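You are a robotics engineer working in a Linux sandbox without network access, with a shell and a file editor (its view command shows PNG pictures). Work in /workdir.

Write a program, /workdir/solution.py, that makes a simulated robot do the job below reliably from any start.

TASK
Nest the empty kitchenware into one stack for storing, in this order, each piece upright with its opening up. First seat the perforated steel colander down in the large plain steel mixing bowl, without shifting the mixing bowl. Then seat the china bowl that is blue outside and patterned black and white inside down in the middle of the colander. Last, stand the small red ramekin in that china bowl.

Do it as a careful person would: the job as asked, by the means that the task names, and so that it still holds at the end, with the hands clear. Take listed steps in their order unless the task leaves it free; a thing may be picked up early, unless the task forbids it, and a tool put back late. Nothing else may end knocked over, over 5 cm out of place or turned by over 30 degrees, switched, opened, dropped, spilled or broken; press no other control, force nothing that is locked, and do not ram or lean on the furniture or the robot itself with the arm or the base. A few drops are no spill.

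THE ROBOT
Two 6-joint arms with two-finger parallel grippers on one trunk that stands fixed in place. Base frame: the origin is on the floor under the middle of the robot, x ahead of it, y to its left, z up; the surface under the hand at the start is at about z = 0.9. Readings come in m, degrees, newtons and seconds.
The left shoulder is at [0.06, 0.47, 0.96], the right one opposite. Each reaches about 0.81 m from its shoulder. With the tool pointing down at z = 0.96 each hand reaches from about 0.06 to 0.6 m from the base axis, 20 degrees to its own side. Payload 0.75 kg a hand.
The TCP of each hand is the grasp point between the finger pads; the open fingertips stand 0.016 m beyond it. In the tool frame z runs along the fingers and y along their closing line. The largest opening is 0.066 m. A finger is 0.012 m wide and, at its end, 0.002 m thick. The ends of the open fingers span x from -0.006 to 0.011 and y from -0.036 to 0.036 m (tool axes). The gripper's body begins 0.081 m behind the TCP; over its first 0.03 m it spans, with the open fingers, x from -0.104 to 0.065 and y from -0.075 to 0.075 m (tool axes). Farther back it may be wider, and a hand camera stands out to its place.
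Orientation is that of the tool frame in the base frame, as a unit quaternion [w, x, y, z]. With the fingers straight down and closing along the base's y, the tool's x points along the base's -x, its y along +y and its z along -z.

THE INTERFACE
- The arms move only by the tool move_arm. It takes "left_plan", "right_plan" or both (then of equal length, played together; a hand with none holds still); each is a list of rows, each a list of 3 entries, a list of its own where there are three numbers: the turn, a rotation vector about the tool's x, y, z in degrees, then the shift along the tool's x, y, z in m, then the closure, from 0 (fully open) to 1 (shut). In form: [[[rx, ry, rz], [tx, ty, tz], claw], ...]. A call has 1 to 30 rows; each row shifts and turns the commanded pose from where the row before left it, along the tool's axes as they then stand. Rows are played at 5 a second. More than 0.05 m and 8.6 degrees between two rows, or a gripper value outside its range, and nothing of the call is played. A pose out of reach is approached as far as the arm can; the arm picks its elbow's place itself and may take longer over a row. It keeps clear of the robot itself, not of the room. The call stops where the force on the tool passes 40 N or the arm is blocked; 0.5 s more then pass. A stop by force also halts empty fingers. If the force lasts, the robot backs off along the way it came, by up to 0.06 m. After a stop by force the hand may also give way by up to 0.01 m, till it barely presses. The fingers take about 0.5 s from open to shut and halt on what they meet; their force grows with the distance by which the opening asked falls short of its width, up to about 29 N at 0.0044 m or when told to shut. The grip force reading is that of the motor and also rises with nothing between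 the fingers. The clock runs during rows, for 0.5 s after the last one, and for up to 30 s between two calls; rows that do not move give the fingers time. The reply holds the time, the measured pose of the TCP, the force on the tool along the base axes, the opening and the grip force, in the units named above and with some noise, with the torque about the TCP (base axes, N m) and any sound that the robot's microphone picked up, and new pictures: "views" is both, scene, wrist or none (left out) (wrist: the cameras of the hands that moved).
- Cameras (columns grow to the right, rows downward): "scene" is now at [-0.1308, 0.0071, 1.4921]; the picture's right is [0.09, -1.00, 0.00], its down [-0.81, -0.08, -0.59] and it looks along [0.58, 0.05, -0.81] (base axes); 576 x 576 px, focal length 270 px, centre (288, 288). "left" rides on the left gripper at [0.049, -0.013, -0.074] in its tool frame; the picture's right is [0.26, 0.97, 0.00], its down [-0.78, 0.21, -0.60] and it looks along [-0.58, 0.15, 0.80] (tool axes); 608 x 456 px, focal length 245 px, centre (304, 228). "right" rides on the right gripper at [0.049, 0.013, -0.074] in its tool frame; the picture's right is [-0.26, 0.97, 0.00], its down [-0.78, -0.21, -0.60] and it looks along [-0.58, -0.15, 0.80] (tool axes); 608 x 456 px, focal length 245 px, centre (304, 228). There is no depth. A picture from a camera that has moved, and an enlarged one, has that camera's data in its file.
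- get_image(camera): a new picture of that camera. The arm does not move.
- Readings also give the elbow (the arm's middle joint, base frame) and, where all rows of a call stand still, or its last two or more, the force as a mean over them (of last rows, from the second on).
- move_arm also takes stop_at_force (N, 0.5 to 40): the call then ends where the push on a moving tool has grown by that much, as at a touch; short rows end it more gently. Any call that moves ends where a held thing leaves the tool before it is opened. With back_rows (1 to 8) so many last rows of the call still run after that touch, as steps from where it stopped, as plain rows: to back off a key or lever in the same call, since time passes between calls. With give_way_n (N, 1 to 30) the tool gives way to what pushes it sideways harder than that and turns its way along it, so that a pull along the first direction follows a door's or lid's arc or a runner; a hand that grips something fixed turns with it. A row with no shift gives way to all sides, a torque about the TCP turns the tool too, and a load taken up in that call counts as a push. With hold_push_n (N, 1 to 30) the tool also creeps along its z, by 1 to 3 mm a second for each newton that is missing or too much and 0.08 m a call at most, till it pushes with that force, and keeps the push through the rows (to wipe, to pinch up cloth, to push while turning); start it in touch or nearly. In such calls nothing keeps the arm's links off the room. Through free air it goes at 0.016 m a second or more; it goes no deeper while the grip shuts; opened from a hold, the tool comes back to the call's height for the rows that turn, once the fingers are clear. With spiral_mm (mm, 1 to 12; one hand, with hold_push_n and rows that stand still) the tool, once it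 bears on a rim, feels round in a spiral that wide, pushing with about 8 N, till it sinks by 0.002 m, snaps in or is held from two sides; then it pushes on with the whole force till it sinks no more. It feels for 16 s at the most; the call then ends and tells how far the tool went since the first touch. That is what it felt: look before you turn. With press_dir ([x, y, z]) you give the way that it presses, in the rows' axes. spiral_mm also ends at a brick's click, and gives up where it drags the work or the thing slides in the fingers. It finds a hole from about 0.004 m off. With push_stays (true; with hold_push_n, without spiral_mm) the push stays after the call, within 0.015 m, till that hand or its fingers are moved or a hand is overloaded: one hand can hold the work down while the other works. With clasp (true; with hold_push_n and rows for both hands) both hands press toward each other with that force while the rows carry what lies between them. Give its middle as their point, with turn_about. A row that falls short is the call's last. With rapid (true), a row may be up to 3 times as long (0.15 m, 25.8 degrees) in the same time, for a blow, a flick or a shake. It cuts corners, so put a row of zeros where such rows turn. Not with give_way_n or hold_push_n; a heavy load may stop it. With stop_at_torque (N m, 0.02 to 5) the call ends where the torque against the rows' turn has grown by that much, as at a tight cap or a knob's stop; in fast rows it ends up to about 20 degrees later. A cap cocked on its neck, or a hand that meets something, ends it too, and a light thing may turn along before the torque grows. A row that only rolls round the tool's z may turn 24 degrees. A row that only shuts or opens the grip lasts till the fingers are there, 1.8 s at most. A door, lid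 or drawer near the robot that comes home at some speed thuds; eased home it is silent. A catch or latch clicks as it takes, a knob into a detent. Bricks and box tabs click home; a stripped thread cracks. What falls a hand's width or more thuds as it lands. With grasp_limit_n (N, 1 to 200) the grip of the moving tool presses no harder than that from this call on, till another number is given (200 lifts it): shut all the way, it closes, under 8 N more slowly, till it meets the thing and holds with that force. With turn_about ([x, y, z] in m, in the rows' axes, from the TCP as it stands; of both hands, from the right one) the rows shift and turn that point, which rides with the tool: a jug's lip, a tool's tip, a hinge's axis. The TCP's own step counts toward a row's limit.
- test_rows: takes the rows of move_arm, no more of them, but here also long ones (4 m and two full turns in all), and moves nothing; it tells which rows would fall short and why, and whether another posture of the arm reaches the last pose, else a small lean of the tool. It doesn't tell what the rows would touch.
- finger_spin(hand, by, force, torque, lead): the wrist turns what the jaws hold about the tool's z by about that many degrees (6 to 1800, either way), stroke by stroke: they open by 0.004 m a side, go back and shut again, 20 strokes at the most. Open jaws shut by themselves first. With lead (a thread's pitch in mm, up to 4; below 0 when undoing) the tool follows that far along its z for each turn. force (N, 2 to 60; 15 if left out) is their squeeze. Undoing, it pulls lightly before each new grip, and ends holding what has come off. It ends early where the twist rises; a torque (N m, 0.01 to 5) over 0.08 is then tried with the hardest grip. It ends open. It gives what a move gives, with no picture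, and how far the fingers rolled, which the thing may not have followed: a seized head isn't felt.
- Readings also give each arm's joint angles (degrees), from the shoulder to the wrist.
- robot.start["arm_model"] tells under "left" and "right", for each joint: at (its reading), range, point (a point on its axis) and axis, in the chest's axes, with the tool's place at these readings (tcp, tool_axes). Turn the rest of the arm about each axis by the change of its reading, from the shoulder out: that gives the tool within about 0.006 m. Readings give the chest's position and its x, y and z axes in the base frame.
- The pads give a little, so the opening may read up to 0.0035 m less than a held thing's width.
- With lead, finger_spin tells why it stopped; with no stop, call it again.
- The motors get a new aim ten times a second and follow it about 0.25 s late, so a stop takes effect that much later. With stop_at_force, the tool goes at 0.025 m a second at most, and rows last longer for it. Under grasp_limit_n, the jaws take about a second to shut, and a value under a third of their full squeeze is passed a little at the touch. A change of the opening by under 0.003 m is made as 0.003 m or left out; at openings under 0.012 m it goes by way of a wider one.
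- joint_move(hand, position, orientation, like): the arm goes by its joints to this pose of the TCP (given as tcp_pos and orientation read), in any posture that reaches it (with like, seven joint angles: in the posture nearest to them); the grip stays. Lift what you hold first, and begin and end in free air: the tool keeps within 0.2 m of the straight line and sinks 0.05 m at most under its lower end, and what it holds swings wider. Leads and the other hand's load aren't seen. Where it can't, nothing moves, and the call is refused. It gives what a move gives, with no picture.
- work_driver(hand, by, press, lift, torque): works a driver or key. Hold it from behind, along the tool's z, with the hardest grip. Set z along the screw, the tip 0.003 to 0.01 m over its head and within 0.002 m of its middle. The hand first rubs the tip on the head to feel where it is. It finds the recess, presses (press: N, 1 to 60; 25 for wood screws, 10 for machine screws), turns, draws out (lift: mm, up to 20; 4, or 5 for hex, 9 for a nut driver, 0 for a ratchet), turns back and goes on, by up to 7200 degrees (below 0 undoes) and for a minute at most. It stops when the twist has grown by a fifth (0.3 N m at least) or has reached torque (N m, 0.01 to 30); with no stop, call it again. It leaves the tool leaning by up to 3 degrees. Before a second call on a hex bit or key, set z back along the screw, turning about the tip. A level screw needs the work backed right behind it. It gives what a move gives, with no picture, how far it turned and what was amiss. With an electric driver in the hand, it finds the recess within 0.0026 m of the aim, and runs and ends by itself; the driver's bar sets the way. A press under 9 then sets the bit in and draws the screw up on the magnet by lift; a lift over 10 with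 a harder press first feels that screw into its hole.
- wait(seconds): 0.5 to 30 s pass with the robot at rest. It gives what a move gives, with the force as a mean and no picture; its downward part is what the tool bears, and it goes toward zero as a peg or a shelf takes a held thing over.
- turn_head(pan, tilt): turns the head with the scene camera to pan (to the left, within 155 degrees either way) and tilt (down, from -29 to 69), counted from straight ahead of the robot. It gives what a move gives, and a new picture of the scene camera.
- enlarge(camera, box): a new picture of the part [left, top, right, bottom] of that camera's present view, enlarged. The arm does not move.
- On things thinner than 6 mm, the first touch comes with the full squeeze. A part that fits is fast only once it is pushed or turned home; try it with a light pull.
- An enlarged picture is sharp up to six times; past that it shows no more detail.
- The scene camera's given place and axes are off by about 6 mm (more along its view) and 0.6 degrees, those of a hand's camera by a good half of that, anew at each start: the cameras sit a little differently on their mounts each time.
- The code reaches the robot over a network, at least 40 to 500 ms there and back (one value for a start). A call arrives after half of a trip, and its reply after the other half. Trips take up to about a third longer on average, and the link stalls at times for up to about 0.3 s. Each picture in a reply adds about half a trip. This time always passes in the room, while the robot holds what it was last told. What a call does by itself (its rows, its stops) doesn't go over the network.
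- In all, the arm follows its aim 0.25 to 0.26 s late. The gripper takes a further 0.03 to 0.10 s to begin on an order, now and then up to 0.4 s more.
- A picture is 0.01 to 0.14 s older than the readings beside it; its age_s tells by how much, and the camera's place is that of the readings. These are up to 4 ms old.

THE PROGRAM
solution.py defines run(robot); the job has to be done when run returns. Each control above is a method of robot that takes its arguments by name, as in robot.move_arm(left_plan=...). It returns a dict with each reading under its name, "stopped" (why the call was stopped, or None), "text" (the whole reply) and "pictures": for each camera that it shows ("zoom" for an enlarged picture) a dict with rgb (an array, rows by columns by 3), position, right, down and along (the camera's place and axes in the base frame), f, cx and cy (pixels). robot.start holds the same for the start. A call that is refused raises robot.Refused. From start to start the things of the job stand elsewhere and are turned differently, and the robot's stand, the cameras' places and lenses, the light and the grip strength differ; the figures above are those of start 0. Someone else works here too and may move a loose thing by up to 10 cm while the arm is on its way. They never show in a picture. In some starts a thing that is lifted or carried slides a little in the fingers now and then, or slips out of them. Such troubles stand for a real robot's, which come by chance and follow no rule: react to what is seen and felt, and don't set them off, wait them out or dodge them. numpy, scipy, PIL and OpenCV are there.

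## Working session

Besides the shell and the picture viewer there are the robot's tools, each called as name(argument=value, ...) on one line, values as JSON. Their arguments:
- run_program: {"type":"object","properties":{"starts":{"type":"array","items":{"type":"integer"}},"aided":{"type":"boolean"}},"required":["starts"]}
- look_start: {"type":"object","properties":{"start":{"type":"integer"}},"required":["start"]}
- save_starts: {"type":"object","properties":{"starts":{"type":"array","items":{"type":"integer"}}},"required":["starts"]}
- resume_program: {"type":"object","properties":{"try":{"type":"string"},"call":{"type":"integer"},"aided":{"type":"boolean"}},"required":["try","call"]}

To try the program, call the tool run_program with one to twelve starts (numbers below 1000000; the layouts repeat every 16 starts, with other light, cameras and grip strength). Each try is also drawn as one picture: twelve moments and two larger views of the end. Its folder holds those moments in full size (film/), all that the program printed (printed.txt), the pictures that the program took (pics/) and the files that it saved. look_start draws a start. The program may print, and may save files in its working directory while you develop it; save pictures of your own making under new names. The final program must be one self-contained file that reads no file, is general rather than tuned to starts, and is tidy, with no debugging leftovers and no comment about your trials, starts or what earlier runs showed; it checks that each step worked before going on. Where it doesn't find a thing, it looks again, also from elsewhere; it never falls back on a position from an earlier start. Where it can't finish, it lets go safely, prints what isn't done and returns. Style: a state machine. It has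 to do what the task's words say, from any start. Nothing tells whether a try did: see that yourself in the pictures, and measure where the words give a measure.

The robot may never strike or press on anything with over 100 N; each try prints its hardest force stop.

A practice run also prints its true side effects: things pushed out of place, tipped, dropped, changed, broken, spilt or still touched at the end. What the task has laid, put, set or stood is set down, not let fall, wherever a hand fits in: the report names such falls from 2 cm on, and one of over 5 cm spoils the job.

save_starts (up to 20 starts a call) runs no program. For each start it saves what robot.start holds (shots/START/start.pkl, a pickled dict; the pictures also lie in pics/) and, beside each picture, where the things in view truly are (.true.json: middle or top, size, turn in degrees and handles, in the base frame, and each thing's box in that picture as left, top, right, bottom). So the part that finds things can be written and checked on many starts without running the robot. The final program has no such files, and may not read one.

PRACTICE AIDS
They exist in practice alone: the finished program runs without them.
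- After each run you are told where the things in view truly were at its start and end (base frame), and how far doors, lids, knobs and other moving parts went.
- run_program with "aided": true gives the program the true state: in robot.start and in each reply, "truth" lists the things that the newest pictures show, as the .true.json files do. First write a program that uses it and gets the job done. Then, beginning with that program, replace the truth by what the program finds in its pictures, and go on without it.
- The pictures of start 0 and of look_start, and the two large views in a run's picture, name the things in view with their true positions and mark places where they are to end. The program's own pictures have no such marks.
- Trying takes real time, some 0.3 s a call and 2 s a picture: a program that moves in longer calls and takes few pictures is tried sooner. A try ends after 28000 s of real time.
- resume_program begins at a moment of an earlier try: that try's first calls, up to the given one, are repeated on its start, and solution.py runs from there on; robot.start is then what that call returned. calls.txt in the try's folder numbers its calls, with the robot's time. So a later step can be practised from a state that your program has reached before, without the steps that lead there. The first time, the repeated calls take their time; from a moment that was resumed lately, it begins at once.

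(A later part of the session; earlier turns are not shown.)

run_program(starts=[18,22,23,28,30,31,16,20], aided=true)

```text
start 18: the program ran to its end; ended at 153 s after 111 calls; force stops 0; side effects: ramekin was let fall 2 cm into its place; picture: runs/008_start18/film.png
truly, at the start (base frame, m): colander middle [0.46, 0.33, 0.962], turned -90.0 degrees; steel mixing bowl middle [0.45, 0.05, 0.962], turned -90.0 degrees; serving bowl middle [0.371, -0.272, 0.937], turned -124.0 degrees; ramekin middle [0.709, -0.175, 0.923], turned -62.0 degrees; pork rind middle [0.605, -0.425, 0.946], turned -72.0 degrees; pork rind middle [0.631, -0.426, 0.957], turned -104.0 degrees; hot plate knob middle [0.62, 0.537, 0.942], turned to -90.0 degrees (shut -90.0, open 90.0); pork rind middle [0.631, -0.435, 0.939], turned -68.0 degrees; pork rind middle [0.65, -0.479, 0.95], turned -49.0 degrees; pork rind middle [0.636, -0.38, 0.934], turned -150.0 degrees; pork rind middle [0.654, -0.391, 0.945], turned -147.0 degrees; pork rind middle [0.671, -0.443, 0.958], turned 22.0 degrees; pork rind middle [0.664, -0.458, 0.941], turned -25.0 degrees; pork rind middle [0.654, -0.414, 0.933], turned -166.0 degrees; pork rind middle [0.658, -0.367, 0.948], turned -142.0 degrees; pork rind middle [0.669, -0.43, 0.941], turned 174.0 degrees
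truly, at the end (base frame, m): colander middle [0.452, 0.052, 0.974], turned -110.0 degrees; steel mixing bowl middle [0.452, 0.052, 0.962], turned -90.0 degrees; serving bowl middle [0.448, 0.052, 0.971], turned -129.0 degrees; ramekin middle [0.448, 0.052, 0.963], turned -50.0 degrees; pork rind middle [0.631, -0.426, 0.957], turned -104.0 degrees; hot plate knob middle [0.62, 0.537, 0.942], turned to -90.0 degrees (shut -90.0, open 90.0); pork rind middle [0.65, -0.479, 0.95], turned -49.0 degrees; pork rind middle [0.671, -0.443, 0.958], turned 22.0 degrees; pork rind middle [0.664, -0.458, 0.941], turned -25.0 degrees; large glass bowl middle [0.665, -0.425, 0.938], turned -90.0 degrees; pork rind middle [0.684, -0.478, 0.949], turned -23.0 degrees; right table drawer middle [0.499, -0.54, 0.765], slid to 0.0 (shut 0.0, open 0.34); pork rind middle [0.688, -0.404, 0.944], turned 141.0 degrees; pork rind middle [0.699, -0.448, 0.943], turned 63.0 degrees
truly, parts that move: hot plate knob turns from -90 (shut) to 90 (open) degrees: -90 at the start, -90 to -90 on the way, -90 at the end; left table drawer slides from 0 (shut) to 340 (open) mm: 0 at the start, 0 to 0 on the way, 0 at the end; blender speed dial turns from -60 (shut) to 60 (open) degrees: -60 at the start, -60 to -60 on the way, -60 at the end; middle table drawer slides from 0 (shut) to 340 (open) mm: 0 at the start, 0 to 0 on the way, 0 at the end; blender pulse button slides from 0 (shut) to 3 (open) mm: -0 at the start, -0 to -0 on the way, -0 at the end; right table drawer slides from 0 (shut) to 340 (open) mm: 0 at the start, 0 to 0 on the way, 0 at the end
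All pieces are nested.

start 22: the program ran to its end; ended at 480 s after 252 calls; force stops 0; side effects: ramekin was dropped, not set down; ramekin was let fall 17 cm into its place; picture: runs/008_start22/film.png
truly, at the start (base frame, m): colander middle [0.41, 0.18, 0.962], turned -90.0 degrees; steel mixing bowl middle [0.4, -0.1, 0.962], turned -90.0 degrees; serving bowl middle [0.368, -0.43, 0.937], turned 78.0 degrees; ramekin middle [0.668, -0.308, 0.923], turned -177.0 degrees; hot plate knob middle [0.57, 0.387, 0.942], turned to -90.0 degrees (shut -90.0, open 90.0); tea towel middle [0.365, 0.711, 0.903], its own corners [[0.265, 0.584, 0.901], [0.271, 0.584, 0.903], [0.27, 0.592, 0.904], [0.267, 0.595, 0.907]], 26% lying open; left table drawer middle [0.449, 0.49, 0.765], slid to 0.0 (shut 0.0, open 0.34); saucepan middle [0.664, 0.498, 1.032], turned 142.0 degrees
truly, at the end (base frame, m): colander middle [0.403, -0.1, 0.974], turned -96.0 degrees; steel mixing bowl middle [0.403, -0.1, 0.962], turned -88.0 degrees; serving bowl middle [0.407, -0.098, 0.971], turned 107.0 degrees; ramekin middle [0.418, -0.269, 0.923], turned 117.0 degrees; pork rind middle [0.555, -0.575, 0.946], turned -73.0 degrees; pork rind middle [0.581, -0.576, 0.957], turned -104.0 degrees; tea towel middle [0.365, 0.711, 0.903], its own corners [[0.265, 0.584, 0.901], [0.271, 0.584, 0.903], [0.27, 0.592, 0.904], [0.267, 0.595, 0.907]], 26% lying open; hot plate knob middle [0.57, 0.387, 0.942], turned to -90.0 degrees (shut -90.0, open 90.0); pork rind middle [0.608, -0.517, 0.948], turned -142.0 degrees; pork rind middle [0.604, -0.542, 0.945], turned -147.0 degrees; pork rind middle [0.604, -0.565, 0.933], turned -166.0 degrees; pork rind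 middle [0.621, -0.593, 0.958], turned 22.0 degrees; pork rind middle [0.6, -0.629, 0.95], turned -49.0 degrees; large glass bowl middle [0.615, -0.575, 0.938], turned -90.0 degrees; pork rind middle [0.619, -0.58, 0.941], turned 174.0 degrees; pork rind middle [0.638, -0.522, 0.939], turned 154.0 degrees
truly, parts that move: hot plate knob turns from -90 (shut) to 90 (open) degrees: -90 at the start, -90 to -90 on the way, -90 at the end; left table drawer slides from 0 (shut) to 340 (open) mm: 0 at the start, 0 to 0 on the way, 0 at the end; blender speed dial turns from -60 (shut) to 60 (open) degrees: -60 at the start, -60 to -60 on the way, -60 at the end; blender pulse button slides from 0 (shut) to 3 (open) mm: -0 at the start, -0 to -0 on the way, -0 at the end; middle table drawer slides from 0 (shut) to 340 (open) mm: 0 at the start, 0 to 0 on the way, 0 at the end; right table drawer slides from 0 (shut) to 340 (open) mm: 0 at the start, 0 to 0 on the way, 0 at the end
colander: a move was stopped: stopped in row 13 (left hand): the held thing left the tool; the commanded pose is now the measured one
ramekin: a move was stopped: stopped in row 16 (right hand): the held thing left the tool; the commanded pose is now the measured one
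ramekin: a move was stopped: stopped in row 8 (right hand): the held thing left the tool; the commanded pose is now the measured one
ramekin: it does not show over the stack
ramekin: it does not show over the stack
ramekin: it does not show over the stack
ramekin: it does not show over the stack
ramekin: it does not show over the stack
ramekin: a move was stopped: stopped in row 5 (right hand): the held thing left the tool; the commanded pose is now the measured one
Not done: nesting the ramekin.

start 23: the program ran to its end; ended at 182 s after 129 calls; force stops 0; side effects: none; picture: runs/008_start23/film.png
truly, at the start (base frame, m): colander middle [0.46, 0.23, 0.962], turned -90.0 degrees; steel mixing bowl middle [0.398, -0.125, 0.962], turned -174.0 degrees; serving bowl middle [0.365, -0.418, 0.937], turned -7.0 degrees; ramekin middle [0.634, -0.264, 0.923], turned 123.0 degrees; hot plate knob middle [0.62, 0.437, 0.942], turned to -90.0 degrees (shut -90.0, open 90.0); tea towel middle [0.415, 0.761, 0.903], its own corners [[0.315, 0.634, 0.901], [0.321, 0.634, 0.903], [0.32, 0.642, 0.904], [0.317, 0.645, 0.907]], 26% lying open; left table drawer middle [0.499, 0.54, 0.765], slid to 0.0 (shut 0.0, open 0.34)
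truly, at the end (base frame, m): colander middle [0.401, -0.124, 0.974], turned -98.0 degrees; steel mixing bowl middle [0.4, -0.124, 0.962], turned -174.0 degrees; serving bowl middle [0.403, -0.123, 0.971], turned 9.0 degrees; ramekin middle [0.403, -0.124, 0.962], turned 122.0 degrees; pork rind middle [0.605, -0.525, 0.946], turned -73.0 degrees; pork rind middle [0.631, -0.526, 0.957], turned -104.0 degrees; hot plate knob middle [0.62, 0.437, 0.942], turned to -90.0 degrees (shut -90.0, open 90.0); pork rind middle [0.631, -0.535, 0.939], turned -68.0 degrees; tea towel middle [0.415, 0.761, 0.903], its own corners [[0.315, 0.634, 0.901], [0.321, 0.634, 0.903], [0.32, 0.642, 0.904], [0.317, 0.645, 0.907]], 26% lying open; pork rind middle [0.654, -0.492, 0.945], turned -147.0 degrees; pork rind middle [0.658, -0.467, 0.948], turned -142.0 degrees; pork rind middle [0.637, -0.567, 0.931], turned -36.0 degrees; pork rind middle [0.65, -0.579, 0.95], turned -49.0 degrees; pork rind middle [0.654, -0.515, 0.933], turned -166.0 degrees; pork rind middle [0.671, -0.543, 0.958], turned 22.0 degrees; pork rind middle [0.663, -0.558, 0.941], turned -25.0 degrees
truly, parts that move: hot plate knob turns from -90 (shut) to 90 (open) degrees: -90 at the start, -90 to -90 on the way, -90 at the end; left table drawer slides from 0 (shut) to 340 (open) mm: 0 at the start, 0 to 0 on the way, 0 at the end; blender speed dial turns from -60 (shut) to 60 (open) degrees: -60 at the start, -60 to -60 on the way, -60 at the end; middle table drawer slides from 0 (shut) to 340 (open) mm: 0 at the start, 0 to 0 on the way, 0 at the end; blender pulse button slides from 0 (shut) to 3 (open) mm: -0 at the start, -0 to -0 on the way, -0 at the end; right table drawer slides from 0 (shut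) to 340 (open) mm: 0 at the start, 0 to 0 on the way, 0 at the end
All pieces are nested.

start 28: the program ran to its end; ended at 185 s after 117 calls; force stops 0; side effects: none; picture: runs/008_start28/film.png
truly, at the start (base frame, m): colander middle [0.46, 0.28, 0.962], turned -90.0 degrees; steel mixing bowl middle [0.45, 0.0, 0.962], turned -90.0 degrees; serving bowl middle [0.448, -0.295, 0.937], turned -179.0 degrees; ramekin middle [0.696, -0.283, 0.923], turned 78.0 degrees; pork rind middle [0.605, -0.475, 0.946], turned -72.0 degrees; hot plate knob middle [0.62, 0.487, 0.942], turned to -90.0 degrees (shut -90.0, open 90.0); pork rind middle [0.631, -0.476, 0.957], turned -104.0 degrees; pork rind middle [0.631, -0.485, 0.939], turned -68.0 degrees; pork rind middle [0.636, -0.43, 0.934], turned -150.0 degrees; pork rind middle [0.637, -0.517, 0.931], turned -36.0 degrees; pork rind middle [0.65, -0.529, 0.95], turned -49.0 degrees; pork rind middle [0.654, -0.441, 0.945], turned -147.0 degrees; pork rind middle [0.658, -0.417, 0.948], turned -142.0 degrees; pork rind middle [0.654, -0.464, 0.933], turned -166.0 degrees; pork rind middle [0.671, -0.493, 0.958], turned 22.0 degrees; pork rind middle [0.664, -0.508, 0.941], turned -25.0 degrees
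truly, at the end (base frame, m): colander middle [0.449, 0.002, 0.974], turned -118.0 degrees; steel mixing bowl middle [0.449, 0.002, 0.962], turned -89.0 degrees; serving bowl middle [0.451, 0.007, 0.971], turned -138.0 degrees; ramekin middle [0.451, 0.008, 0.963], turned 124.0 degrees; pork rind middle [0.605, -0.475, 0.946], turned -72.0 degrees; pork rind middle [0.631, -0.476, 0.957], turned -104.0 degrees; hot plate knob middle [0.62, 0.487, 0.942], turned to -90.0 degrees (shut -90.0, open 90.0); pork rind middle [0.631, -0.485, 0.939], turned -68.0 degrees; pork rind middle [0.637, -0.517, 0.931], turned -36.0 degrees; pork rind middle [0.65, -0.529, 0.95], turned -49.0 degrees; pork rind middle [0.654, -0.441, 0.945], turned -147.0 degrees; pork rind middle [0.658, -0.417, 0.948], turned -142.0 degrees; pork rind middle [0.654, -0.464, 0.933], turned -166.0 degrees; pork rind middle [0.671, -0.493, 0.958], turned 22.0 degrees; pork rind middle [0.664, -0.508, 0.941], turned -25.0 degrees; pork rind middle [0.669, -0.48, 0.941], turned 174.0 degrees
truly, parts that move: hot plate knob turns from -90 (shut) to 90 (open) degrees: -90 at the start, -90 to -90 on the way, -90 at the end; left table drawer slides from 0 (shut) to 340 (open) mm: 0 at the start, 0 to 0 on the way, 0 at the end; blender speed dial turns from -60 (shut) to 60 (open) degrees: -60 at the start, -60 to -60 on the way, -60 at the end; middle table drawer slides from 0 (shut) to 340 (open) mm: 0 at the start, 0 to 0 on the way, 0 at the end; blender pulse button slides from 0 (shut) to 3 (open) mm: -0 at the start, -0 to -0 on the way, -0 at the end; right table drawer slides from 0 (shut) to 340 (open) mm: 0 at the start, 0 to 0 on the way, 0 at the end
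All pieces are nested.

start 30: the program ran to its end; ended at 188 s after 120 calls; force stops 0; side effects: none; picture: runs/008_start30/film.png
truly, at the start (base frame, m): colander middle [0.51, 0.28, 0.962], turned -90.0 degrees; steel mixing bowl middle [0.5, 0.0, 0.962], turned -90.0 degrees; serving bowl middle [0.444, -0.284, 0.937], turned 2.0 degrees; ramekin middle [0.647, -0.232, 0.923], turned -31.0 degrees; hot plate knob middle [0.67, 0.487, 0.942], turned to -90.0 degrees (shut -90.0, open 90.0); pork rind middle [0.681, -0.476, 0.957], turned -104.0 degrees; pork rind middle [0.681, -0.485, 0.939], turned -68.0 degrees
truly, at the end (base frame, m): colander middle [0.503, 0.001, 0.974], turned -85.0 degrees; steel mixing bowl middle [0.503, 0.001, 0.962], turned -90.0 degrees; serving bowl middle [0.499, -0.002, 0.971], turned 13.0 degrees; ramekin middle [0.498, -0.002, 0.963], turned 11.0 degrees; hot plate knob middle [0.67, 0.487, 0.942], turned to -90.0 degrees (shut -90.0, open 90.0); pork rind middle [0.681, -0.476, 0.957], turned -104.0 degrees; pork rind middle [0.681, -0.485, 0.939], turned -68.0 degrees
truly, parts that move: hot plate knob turns from -90 (shut) to 90 (open) degrees: -90 at the start, -90 to -90 on the way, -90 at the end; left table drawer slides from 0 (shut) to 340 (open) mm: 0 at the start, 0 to 0 on the way, 0 at the end; blender speed dial turns from -60 (shut) to 60 (open) degrees: -60 at the start, -60 to -60 on the way, -60 at the end; middle table drawer slides from 0 (shut) to 340 (open) mm: 0 at the start, 0 to 0 on the way, 0 at the end; blender pulse button slides from 0 (shut) to 3 (open) mm: -0 at the start, -0 to -0 on the way, -0 at the end; right table drawer slides from 0 (shut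) to 340 (open) mm: 0 at the start, 0 to 0 on the way, 0 at the end
All pieces are nested.

start 31: the program ran to its end; ended at 156 s after 109 calls; force stops 0; side effects: none; picture: runs/008_start31/film.png
truly, at the start (base frame, m): colander middle [0.41, 0.23, 0.962], turned -90.0 degrees; steel mixing bowl middle [0.4, -0.05, 0.962], turned -90.0 degrees; serving bowl middle [0.298, -0.351, 0.937], turned -89.0 degrees; ramekin middle [0.528, -0.313, 0.923], turned 131.0 degrees; hot plate knob middle [0.57, 0.437, 0.942], turned to -90.0 degrees (shut -90.0, open 90.0); tea towel middle [0.365, 0.761, 0.903], its own corners [[0.265, 0.634, 0.901], [0.271, 0.634, 0.903], [0.27, 0.642, 0.904], [0.267, 0.645, 0.907]], 26% lying open; left table drawer middle [0.449, 0.54, 0.765], slid to 0.0 (shut 0.0, open 0.34); blender pulse button middle [0.603, -0.08, 0.949], slid to -0.0 (shut 0.0, open 0.003); saucepan middle [0.664, 0.548, 1.032], turned 142.0 degrees; blender lid middle [0.695, -0.049, 1.248], turned 89.0 degrees; clear filler cap middle [0.695, -0.048, 1.245], turned 89.0 degrees; blender jar middle [0.695, -0.061, 1.138], turned 89.0 degrees
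truly, at the end (base frame, m): colander middle [0.4, -0.05, 0.974], turned -111.0 degrees; steel mixing bowl middle [0.4, -0.05, 0.962], turned -90.0 degrees; serving bowl middle [0.401, -0.048, 0.971], turned -79.0 degrees; ramekin middle [0.401, -0.049, 0.963], turned 161.0 degrees; pork rind middle [0.555, -0.525, 0.946], turned -73.0 degrees; pork rind middle [0.581, -0.526, 0.957], turned -104.0 degrees; hot plate knob middle [0.57, 0.437, 0.942], turned to -90.0 degrees (shut -90.0, open 90.0); pork rind middle [0.581, -0.535, 0.939], turned -68.0 degrees; pork rind middle [0.586, -0.48, 0.934], turned -150.0 degrees; pork rind middle [0.604, -0.492, 0.945], turned -147.0 degrees; pork rind middle [0.608, -0.467, 0.948], turned -142.0 degrees; pork rind middle [0.587, -0.567, 0.931], turned -36.0 degrees; pork rind middle [0.6, -0.579, 0.95], turned -49.0 degrees; pork rind middle [0.604, -0.515, 0.933], turned -166.0 degrees; pork rind middle [0.621, -0.543, 0.958], turned 22.0 degrees; pork rind middle [0.613, -0.558, 0.941], turned -25.0 degrees
truly, parts that move: hot plate knob turns from -90 (shut) to 90 (open) degrees: -90 at the start, -90 to -90 on the way, -90 at the end; left table drawer slides from 0 (shut) to 340 (open) mm: 0 at the start, 0 to 0 on the way, 0 at the end; blender pulse button slides from 0 (shut) to 3 (open) mm: -0 at the start, -0 to -0 on the way, -0 at the end; blender speed dial turns from -60 (shut) to 60 (open) degrees: -60 at the start, -60 to -60 on the way, -60 at the end; middle table drawer slides from 0 (shut) to 340 (open) mm: 0 at the start, 0 to 0 on the way, 0 at the end; right table drawer slides from 0 (shut) to 340 (open) mm: 0 at the start, 0 to 0 on the way, 0 at the end
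All pieces are nested.

start 16: the program ran to its end; ended at 195 s after 120 calls; force stops 0; side effects: none; picture: runs/008_start16/film.png
truly, at the start (base frame, m): colander middle [0.41, 0.33, 0.962], turned -90.0 degrees; steel mixing bowl middle [0.4, 0.05, 0.962], turned -90.0 degrees; serving bowl middle [0.4, -0.253, 0.937], turned 10.0 degrees; ramekin middle [0.607, -0.244, 0.923], turned -14.0 degrees; pork rind middle [0.555, -0.425, 0.946], turned -72.0 degrees; pork rind middle [0.581, -0.426, 0.957], turned -104.0 degrees; hot plate knob middle [0.57, 0.537, 0.942], turned to -90.0 degrees (shut -90.0, open 90.0); pork rind middle [0.581, -0.435, 0.939], turned -68.0 degrees; pork rind middle [0.6, -0.479, 0.95], turned -49.0 degrees; pork rind middle [0.587, -0.467, 0.931], turned -36.0 degrees; pork rind middle [0.586, -0.38, 0.934], turned -150.0 degrees; pork rind middle [0.621, -0.443, 0.958], turned 22.0 degrees; pork rind middle [0.604, -0.391, 0.945], turned -147.0 degrees; pork rind middle [0.614, -0.458, 0.941], turned -25.0 degrees; pork rind middle [0.604, -0.414, 0.933], turned -166.0 degrees; pork rind middle [0.608, -0.367, 0.948], turned -142.0 degrees
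truly, at the end (base frame, m): colander middle [0.403, 0.058, 0.974], turned -121.0 degrees; steel mixing bowl middle [0.403, 0.058, 0.962], turned -86.0 degrees; serving bowl middle [0.402, 0.053, 0.971], turned 29.0 degrees; ramekin middle [0.403, 0.053, 0.963], turned 48.0 degrees; pork rind middle [0.581, -0.426, 0.957], turned -104.0 degrees; pork rind middle [0.581, -0.435, 0.939], turned -68.0 degrees; hot plate knob middle [0.57, 0.537, 0.942], turned to -90.0 degrees (shut -90.0, open 90.0); pork rind middle [0.6, -0.479, 0.95], turned -49.0 degrees; pork rind middle [0.587, -0.467, 0.931], turned -36.0 degrees; pork rind middle [0.621, -0.443, 0.958], turned 22.0 degrees; pork rind middle [0.614, -0.458, 0.941], turned -25.0 degrees; pork rind middle [0.608, -0.367, 0.948], turned -142.0 degrees; pork rind middle [0.619, -0.43, 0.941], turned 174.0 degrees; large glass bowl middle [0.615, -0.425, 0.938], turned -90.0 degrees; pork rind middle [0.634, -0.478, 0.949], turned -23.0 degrees; pork rind middle [0.638, -0.404, 0.944], turned 141.0 degrees
truly, parts that move: hot plate knob turns from -90 (shut) to 90 (open) degrees: -90 at the start, -90 to -90 on the way, -90 at the end; left table drawer slides from 0 (shut) to 340 (open) mm: 0 at the start, 0 to 0 on the way, 0 at the end; blender speed dial turns from -60 (shut) to 60 (open) degrees: -60 at the start, -60 to -60 on the way, -60 at the end; middle table drawer slides from 0 (shut) to 340 (open) mm: 0 at the start, 0 to 0 on the way, 0 at the end; blender pulse button slides from 0 (shut) to 3 (open) mm: -0 at the start, -0 to -0 on the way, -0 at the end; right table drawer slides from 0 (shut) to 340 (open) mm: 0 at the start, 0 to 0 on the way, 0 at the end
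All pieces are nested.

start 20: the program ran to its end; ended at 174 s after 111 calls; force stops 0; side effects: none; picture: runs/008_start20/film.png
truly, at the start (base frame, m): colander middle [0.424, 0.349, 0.962], turned 7.0 degrees; steel mixing bowl middle [0.37, 0.062, 0.962], turned 178.0 degrees; serving bowl middle [0.34, -0.226, 0.937], turned 39.0 degrees; ramekin middle [0.579, -0.126, 0.923], turned 40.0 degrees; pork rind middle [0.581, -0.376, 0.957], turned -104.0 degrees; pork rind middle [0.6, -0.429, 0.95], turned -49.0 degrees; pork rind middle [0.581, -0.385, 0.939], turned -68.0 degrees; hot plate knob middle [0.57, 0.587, 0.942], turned to -90.0 degrees (shut -90.0, open 90.0); pork rind middle [0.587, -0.417, 0.931], turned -36.0 degrees; pork rind middle [0.614, -0.408, 0.941], turned -25.0 degrees; pork rind middle [0.621, -0.393, 0.958], turned 22.0 degrees; pork rind middle [0.604, -0.341, 0.945], turned -147.0 degrees; pork rind middle [0.619, -0.38, 0.941], turned 174.0 degrees; pork rind middle [0.634, -0.428, 0.949], turned -23.0 degrees; large glass bowl middle [0.615, -0.375, 0.938], turned -90.0 degrees; pork rind middle [0.608, -0.317, 0.948], turned -142.0 degrees
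truly, at the end (base frame, m): colander middle [0.371, 0.062, 0.974], turned -9.0 degrees; steel mixing bowl middle [0.371, 0.062, 0.962], turned 179.0 degrees; serving bowl middle [0.37, 0.057, 0.971], turned 73.0 degrees; ramekin middle [0.37, 0.056, 0.962], turned 101.0 degrees; pork rind middle [0.581, -0.376, 0.957], turned -104.0 degrees; pork rind middle [0.6, -0.429, 0.95], turned -49.0 degrees; pork rind middle [0.587, -0.417, 0.931], turned -36.0 degrees; hot plate knob middle [0.57, 0.587, 0.942], turned to -90.0 degrees (shut -90.0, open 90.0); pork rind middle [0.621, -0.393, 0.958], turned 22.0 degrees; pork rind middle [0.604, -0.364, 0.933], turned -166.0 degrees; pork rind middle [0.604, -0.341, 0.945], turned -147.0 degrees; pork rind middle [0.619, -0.38, 0.941], turned 174.0 degrees; pork rind middle [0.634, -0.428, 0.949], turned -23.0 degrees; large glass bowl middle [0.615, -0.375, 0.938], turned -90.0 degrees; pork rind middle [0.608, -0.317, 0.948], turned -142.0 degrees; corn tortilla middle [0.596, -0.601, 0.906], its own corners [[0.543, -0.548, 0.906], [0.543, -0.654, 0.906], [0.649, -0.654, 0.906], [0.649, -0.548, 0.906]], 100% lying open
truly, parts that move: hot plate knob turns from -90 (shut) to 90 (open) degrees: -90 at the start, -90 to -90 on the way, -90 at the end; blender speed dial turns from -60 (shut) to 60 (open) degrees: -60 at the start, -60 to -60 on the way, -60 at the end; left table drawer slides from 0 (shut) to 340 (open) mm: 0 at the start, 0 to 0 on the way, 0 at the end; middle table drawer slides from 0 (shut) to 340 (open) mm: 0 at the start, 0 to 0 on the way, 0 at the end; blender pulse button slides from 0 (shut) to 3 (open) mm: -0 at the start, -0 to -0 on the way, -0 at the end; right table drawer slides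 from 0 (shut) to 340 (open) mm: 0 at the start, 0 to 0 on the way, 0 at the end
All pieces are nested.
```

```bash
cd /workdir/dev; python3 summ.py 8; echo; awk '/== locate ramekin/{f=1} f' ../runs/008_start22/dev.txt | cut -c1-210 | head -120
```

```text
16(0) t=195 F=36 | col drop 9 t6>3 m3 | ser drop 9 t10>3 m9 | ram drop 10 t6>3 m9 || 0/974/3 5/971/3 1/963/3
18(2) t=153 F=34 | col drop 6 t5>3 m0 | ser drop 16 t12>1 m3 | ram drop 21 t6>1 m3 || 0/974/1 4/971/1 0/963/1
20(4) t=173 F=37 | col drop 10 t5>3 m0 | ser drop 16 t6>3 m1 | ram drop 6 t3>3 m1 || 0/974/3 5/971/3 1/962/3
22(6) t=480 F=31 | col drop 4 t3>2 m1 | ser drop 15 t9>3 m3 || 0/974/3 4/971/3 223/1095/3
       colander: a move was stopped: stopped in row 13 (left hand): the held thing left the tool; the commanded pose is now the measured one
       ramekin: a move was stopped: stopped in row 16 (right hand): the held thing left the tool; the commanded pose is now the measured one
       ramekin: a move was stopped: stopped in row 8 (right hand): the held thing left the tool; the commanded pose is now the measured one
       ramekin: it does not show over the stack
       ramekin: it does not show over the stack
       ramekin: it does not show over the stack
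       ramekin: it does not show over the stack
       ramekin: it does not show over the stack
       ramekin: a move was stopped: stopped in row 5 (right hand): the held thing left the tool; the commanded pose is now the measured one
       Not done: nesting the ramekin.
23(7) t=182 F=38 | col drop 12 t5>3 m0 | ser drop 12 t12>3 m2 | ram drop 4 t4>3 m2 || 1/974/3 2/971/3 1/962/3
28(12) t=185 F=34 | col drop 7 t5>3 m3 | ser drop 15 t10>1 m2 | ram drop 6 t2>1 m2 || 0/974/1 5/971/1 1/963/1
30(14) t=188 F=35 | col drop 11 t5>3 m0 | ser drop 16 t12>2 m3 | ram drop 27 t9>2 m3 || 0/974/2 5/971/2 1/963/2
31(15) t=156 F=28 | col drop 9 t4>3 m1 | ser drop 12 t9>1 m0 | ram drop 2 t2>1 m0 || 0/974/1 2/971/1 1/963/1

== locate ramekin t=175.8
   #93 fit ram s s=0.94 move=[ 1.9 -0.   0.8] axis=[0.4 0.7] err=[3.7 2.7 0.8] true=[ 668. -308.  923.] tilt 0
      colour_match 1.00
      plan_pinch right 155 [r 43 d 17 [ 7. 18.]] gap 0.046 cost 5.0
== sight_stack ramekin t=177.3
   #95 fit col s s=0.75 move=[-0.4  0.1  0.2] axis=[ 3.5 -0.3] err=[ 3.1  0.5 -0. ] true=[ 403. -100.  974.] tilt 3
   #96 l t=186.4 p=[ 261.1  139.9 1280.5] lag=[-2.7  1.6  0.8] F=24 gap=33.6 over=-17 
   #97 fit col l s=0.76 move=[  4.1  29.6 -19. ] axis=[ 4.9 -2.6] err=[  5.7  32.6 -18.9] true=[ 403. -100.  974.] tilt 3
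   #98 fit col l s=0.83 move=[-0.  -0.3 -0.6] axis=[ 5.2 -3. ] err=[  5.4  32.7 -19.5] true=[ 403. -100.  974.] tilt 3
== approach ramekin t=186.4
   #99 r t=193.9 p=[ 619.2 -305.8 1004.1] lag=[ 0.7 -1.9  1. ] F=24 gap=46.2 over=-15 
== close_in ramekin t=193.9
   #100 fit ram r s=0.93 move=[-11.3  -9.4  -6. ] axis=[-1.8  3.3] err=[-5.5 -8.2 -6. ] true=[ 668. -308.  923.] tilt 0
   #101 r t=197.4 p=[ 621.5 -297.9  946.7] lag=[2.2 0.6 4.7] F=6 gap=46.2 over=-37 
   #102 r t=199.3 p=[ 622.7 -298.3  933.2] lag=[2.8 1.2 2.6] F=8 gap=46.2 over=-38 
== grasp ramekin t=199.3
   #103 r t=201.5 p=[ 622.7 -298.7  933.1] lag=[2.8 0.8 2.5] F=13 gap=5.4 over=-38 
== lift ramekin t=201.5
   #104 r t=206.2 p=[ 551.9 -318.  1099.1] lag=[ 10.4   2.9 -24. ] F=14 gap=0.0 over=-17 stopped in row 16 (right hand): the held thing left the tool; the commanded pose is now the measured one
ramekin: a move was stopped: stopped in row 16 (right hand): the held thing left the tool; the commanded pose is now the measured one
== recover ramekin t=206.2
   #105 r t=208.7 p=[ 551.9 -317.7 1098.3] lag=[ 0.   0.3 -0.8] F=1 gap=24.0 over=-17 
   #106 r t=211.1 p=[ 545.9 -322.1 1141.1] lag=[-2.2  1.2  2.6] F=30 gap=24.0 over=-1 
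   #107 r t=212.8 p=[ 547.8 -324.4 1144.9] lag=[  3.5   1.8 -11.8] F=31 gap=24.0 over=-18 
   #108 r t=217.6 p=[ 300.7 -468.7 1158.8] lag=[ 0.8  1.2 -1.1] F=15 gap=24.0 over=-123 
   #109 l t=221.0 p=[ 296.8  471.9 1164.4] lag=[-3.3  1.8  4.5] F=5 gap=33.6 over=-123 
== locate ramekin t=221.0
   #111 fit ram s s=0.85 move=[-2.2  1.6 -0.1] axis=[0.6 0.3] err=[ 5.5  1.5 -0.1] true=[ 527. -270.  923.] tilt 0
      colour_match 0.56
      plan_pinch right -132 [r 43 d 18 [ 4. -0.]] gap 0.046 cost 2.4
== sight_stack ramekin t=222.6
   #113 fit col s s=0.75 move=[ 0.1 -0.   0. ] axis=[ 3.5 -0.3] err=[ 3.3  0.6 -0.1] true=[ 403. -100.  974.] tilt 3
   #114 l t=231.7 p=[ 259.6  142.4 1283.1] lag=[-4.3  4.1  3.4] F=22 gap=33.6 over=-17 
   #115 fit col l s=0.77 move=[  4.1  29.3 -19.4] axis=[ 5.2 -2.4] err=[  5.4  32.1 -19.4] true=[ 403. -100.  974.] tilt 3
   #116 fit col l s=0.81 move=[-0.   0.2 -0.1] axis=[ 5.2 -2.9] err=[  5.4  32.9 -19.5] true=[ 403. -100.  974.] tilt 3
== approach ramekin t=231.7
   #117 r t=237.6 p=[ 500.  -302.2 1015. ] lag=[-1.3  1.1  8.2] F=9 gap=45.9 over=-68 
== close_in ramekin t=237.6
   #118 fit ram r s=0.97 move=[ -3.5 -17.8  -1.7] axis=[0.8 5.4] err=[  1.8 -18.3  -1.6] true=[ 527. -270.  923.] tilt 0
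   #119 r t=241.1 p=[ 502.  -316.9  952.8] lag=[0.4 1.5 7.3] F=8 gap=45.9 over=-87 
   #120 r t=242.9 p=[ 499.9 -319.1  941.7] lag=[-0.3  0.2  3.2] F=12 gap=45.9 over=-91 
== grasp ramekin t=242.9
   #121 r t=245.1 p=[ 500.4 -319.   941.5] lag=[0.2 0.3 3. ] F=7 gap=4.5 over=-91 
== lift ramekin t=245.1
   #122 r t=248.4 p=[ 500.3 -319.4 1019.8] lag=[   1.3    2.  -108. ] F=5 gap=0.0 over=-16 stopped in row 8 (right hand): the held thing left the tool; the commanded pose is now the measured one
ramekin: a move was stopped: stopped in row 8 (right hand): the held thing left the tool; the commanded pose is now the measured one
== recover ramekin t=248.4
   #123 r t=250.5 p=[ 500.4 -319.4 1020. ] lag=[0.1 0.  0.2] F=10 gap=24.0 over=-61 
   #124 r t=253.0 p=[ 498.4 -320.  1057.2] lag=[-1.5  0.2 -2.6] F=16 gap=24.0 over=-41 
   #125 r t=255.4 p=[ 500.5 -321.  1131.9] lag=[  3.4   1.5 -13.3] F=6 gap=24.0 over=-15 
   #126 r t=258.2 p=[ 302.1 -470.9 1160.2] lag=[ 2.2 -1.   0.3] F=14 gap=24.0 over=-123 
   #127 l t=261.6 p=[ 292.7  471.6 1165.8] lag=[-7.4  1.5  5.9] F=7 gap=33.6 over=-123 
== locate ramekin t=261.6
   #129 fit ram s s=0.92 move=[-0.7  1.9  2.4] axis=[1.1 0.8] err=[1.9 2.6 2.4] true=[ 502. -291.  923.] tilt 0
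      colour_match 0.90
      plan_pinch right -148 [r 43 d 18 [ 4. -0.]] gap 0.046 cost 2.1
== sight_stack ramekin t=263.1
   #131 fit col s s=0.74 move=[-0.1 -0.   0.2] axis=[ 3.5 -0.3] err=[3.1 0.5 0. ] true=[ 403. -100.  974.] tilt 3
   #132 l t=272.2 p=[ 258.4  145.8 1286.3] lag=[-5.4  7.5  6.6] F=20 gap=33.6 over=-17 
   #133 fit col l s=0.78 move=[  4.   29.7 -20.1] axis=[ 5.1 -2.7] err=[  5.3  32.8 -20.1] true=[ 403. -100.  974.] tilt 3
   #134 fit col l s=0.80 move=[-0.  -0.2 -0.2] axis=[ 5.2 -3. ] err=[  5.2  33.  -20.3] true=[ 403. -100.  974.] tilt 3
== approach ramekin t=272.2
   #135 r t=278.1 p=[ 468.6 -315.1 1004.2] lag=[ 1.3 -0.8 -2.6] F=11 gap=45.9 over=-100 
== close_in ramekin t=278.1
   #136 fit ram r s=0.97 move=[ -5.3 -17.2  -1.3] axis=[1.7 5.6] err=[ -0.8 -17.9  -1.2] true=[ 502. -291.  923.] tilt 0
   #137 r t=281.4 p=[ 465.3 -327.1  964. ] lag=[1.2 0.7 7.4] F=8 gap=45.9 over=-120 
   #138 r t=283.6 p=[ 466.4 -329.5  945.6] lag=[1.9 0.3 7.1] F=8 gap=45.9 over=-124 
== grasp ramekin t=283.6
   #139 r t=286.1 p=[ 466.3 -329.8  943.3] lag=[1.8 0.  4.8] F=4 gap=4.2 over=-124 
== lift ramekin t=286.1
   #140 r t=290.4 p=[ 463.8 -332.6 1127.9] lag=[-1.9 -0.7 -0.2] F=24 gap=4.2 over=-35 
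   #141 fit ram r s=0.91 move=[-0.1 -6.4  3.8] axis=[ 0.1 -0.7] err=[  2.7 -10.2  -2.2] true=[ 497. -306. 1113.] tilt 6
== carry ramekin t=290.4
      plan_seating side -40 tip 3 foot [0.  0.  0.6] now [  92.9 -219.   148.2] grip [r 39 d 22 [ 4. -0.]] read [r 39 d 23 [ 4. -0.]]
   #142 r t=295.3 p=[ 363.8 -105.8 1123.9] lag=[-2.7 -2.7 -1.3] F=24 gap=4.2 over=-16 
   #143 fit ram r s=0.85 move=[-3.  -5.8  3.6] axis=[-5.4 -4.9] err=[  6.7 -12.   -0. ] true=[ 397.  -87. 1111.] tilt 10
== lower ramekin t=295.3
   #144 fit ram sl s=0.86 move=[-4.  11.4 -0.6] axis=[ -3.4 -10.2] err=[1.8 0.5 0.9] true=[ 397.  -86. 1111.] tilt 10
   #144 fit col sl s=0.78 move=[0.2 0.1 0. ] axis=[ 3.4 -0.2] err=[ 3.4  0.5 -0.2] true=[ 403. -100.  974.] tilt 3
      plan_seating side -40 tip 3 foot [0.  0.  0.6] now [ -6.6  15.5 148.4] grip [r 39 d 22 [ 3. -1.]] read [r 38 d 21 [ 2. -7.]]
   #146 r t=300.8 p=[ 370.2  -98.9 1048.1] lag=[-3.   0.   0.1] F=28 gap=4.2 over=-12 
   #147 fit ram sl s=0.91 move=[-1.5 -3.2 -5.2] axis=[ 4.8 -1. ] err=[ 3.   0.4 -0.7] true=[ 402.  -97. 1025.] tilt 4
   #147 fit col sl s=0.76 move=[ 0.2  0.1 -0.1] axis=[ 3.5 -0.2] err=[ 3.3  0.5 -0.2] true=[ 403. -100.  974.] tilt 3
      plan_seating side -40 tip 3 foot [0.  0.  0.6] now [-3.6  0.7 60.5] grip [r 37 d 18 [ 6. -1.]] read [r 37 d 18 [ 6. -8.]]
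   #149 r t=305.3 p=[ 375.5 -101.  1002.1] lag=[ -0.1   0.2 -10.4] F=22 gap=4.2 over=-32 
   #150 fit ram sl s=0.53 move=[-0.1  1.1  0.4] axis=[4.2 2.8] err=[2.3 0.2 0.2] true=[408. -97. 979.] tilt 4
   #150 fit col sl s=0.77 move=[ 0.3  0.2 -0.3] axis=[ 3.6 -0.4] err=[ 3.2  0.8 -0.4] true=[ 403. -100.  974.] tilt 3
      plan_seating side -40 tip 3 foot [0.  0.  0.6] now [ 1.9 -0.9 15.4] grip [r 37 d 19 [7. 0.]] read [r 37 d 19 [ 6. -6.]]
   #152 r t=309.4 p=[ 373.6 -101.8  986.2] lag=[  1.   -0.4 -16.7] F=27 gap=4.2 over=-45 
   #153 fit ram sl s=0.36 FAIL move=[ 0.3 -1.1 -0.7] axis=[3.2 1. ] err=[ 3.2 -0.7 -1.8] true=[406. -98. 965.] tilt 2
   #153 fit ram sl s=0.36 FAIL move=[ 0.3 -1.6  5.5] axis=[-1.3 10.3] err=[ 5.  -5.   4.8] true=[406. -98. 965.] tilt 2
ramekin: it does not show over the stack
== recover ramekin t=309.4
   #155 r t=314.7 p=[ 370.8 -101.9 1112. ] lag=[  0.7   2.8 -18. ] F=8 gap=4.2 over=-16 
   #156 r t=318.6 p=[ 470.3 -326.1 1117.8] lag=[  3.8   3.4 -10.7] F=18 gap=4.2 over=-44 
   #157 fit ram r s=0.94 move=[-0.2 -6.1  0.9] axis=[-3.1  3. ] err=[  3.3 -10.8  -1.1] true=[ 504. -300. 1100.] tilt 6
== sight_stack ramekin t=318.6
   #159 fit col s s=0.73 move=[-0.1  0.   0.2] axis=[ 3.5 -0.2] err=[3.  0.5 0.1] true=[ 403. -100.  974.] tilt 3
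   #160 l t=323.8 p=[ 258.6  143.3 1286.5] lag=[-5.1  5.   6.8] F=3 gap=33.6 over=-17 
   #161 fit col l s=0.77 move=[  4.   30.4 -19.1] axis=[ 5.  -2.8] err=[  5.3  33.6 -19. ] true=[ 403. -100.  974.] tilt 3
   #162 fit col l s=0.82 move=[ 0.  -0.3 -0.7] axis=[ 5.2 -3.1] err=[  5.1  33.6 -19.7] true=[ 403. -100.  974.] tilt 3
== carry ramekin t=323.8
      plan_seating side -40 tip 3 foot [0.  0.  0.6] now [  92.6 -202.5  134. ] grip [r 39 d 19 [ 5. -0.]] read [r 39 d 19 [ 4. -6.]]
   #163 r t=329.7 p=[ 363.2 -105.2 1128.8] lag=[-2.4 -1.6 -1.2] F=15 gap=4.2 over=-16 
   #164 fit ram r s=0.93 move=[-4.3 -4.2  0.2] axis=[-8.5 -3.7] err=[  4.9 -11.6   2.7] true=[ 399. -100. 1112.] tilt 11
== lower ramekin t=329.7
   #165 fit ram sl s=0.85 move=[-2.3 -1.6 -2.8] axis=[-7.3 -9.8] err=[1.9 1.3 0.9] true=[ 399. -100. 1112.] tilt 11
   #165 fit col sl s=0.78 move=[-0.2 -0.1  0.3] axis=[ 3.5 -0.3] err=[2.9 0.5 0.1] true=[ 403. -100.  974.] tilt 3
      plan_seating side -40 tip 3 foot [0.  0.  0.6] now [ -2.8   2.1 149.5] grip [r 39 d 19 [ 5. -0.]] read [r 35 d 17 [ 5. -8.]]
   #167 r t=335.2 p=[ 372.6  -99.9 1052. ] lag=[-3.3 -0.3 -0.2] F=30 gap=4.2 over=-14 
   #168 fit ram sl s=0.93 move=[ 1.1 -0.1 -2.6] axis=[ 2.6 -0.4] err=[2.9 0.4 0.7] true=[ 405.  -96. 1026.] tilt 2
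   #168 fit col sl s=0.77 move=[-0.1  0.   0.2] axis=[ 3.6 -0.2] err=[2.9 0.5 0. ] true=[ 403. -100.  974.] tilt 3
      plan_seating side -40 tip 3 foot [0.  0.  0.6] now [ 0.2  1.5 62.9] grip [r 40 d 17 [ 5. -0.]] read [r 37 d 15 [ 5. -8.]]
   #170 r t=339.8 p=[ 374.5  -99.4 1013.4] lag=[-1.6  1.5 -3.2] F=13 gap=4.2 over=-29 
   #171 fit ram sl s=0.60 move=[-0.2  0.3  0.7] axis=[3.6 3.2] err=[2.1 0.2 1.4] true=[407. -96. 987.] tilt 3
   #171 fit col sl s=0.78 move=[-0.1  0.1  0.1] axis=[ 3.7 -0.3] err=[2.7 0.7 0. ] true=[ 403. -100.  974.] tilt 3
      plan_seating side -40 tip 3 foot [0.  0.  0.6] now [ 1.  -0.2 24.6] grip [r 40 d 18 [6. 2.]] read [r 36 d 16 [ 6. -5.]]
   #173 r t=344.1 p=[ 373.9 -100.6  988. ] lag=[ -0.7   2.  -14.1] F=26 gap=4.2 over=-45 
   #174 fit ram sl s=0.39 FAIL move=[ 0.6 -1.5 -0.2] axis=[2.5 1.1] err=[ 3.5 -0.9 -0.1] true=[406. -97. 963.] tilt 2
   #174 fit ram sl s=0.41 FAIL move=[-0.  -2.2  5.6] axis=[-1.2  9.6] err=[ 4.4 -5.   6. ] true=[406. -97. 963.] tilt 2
```

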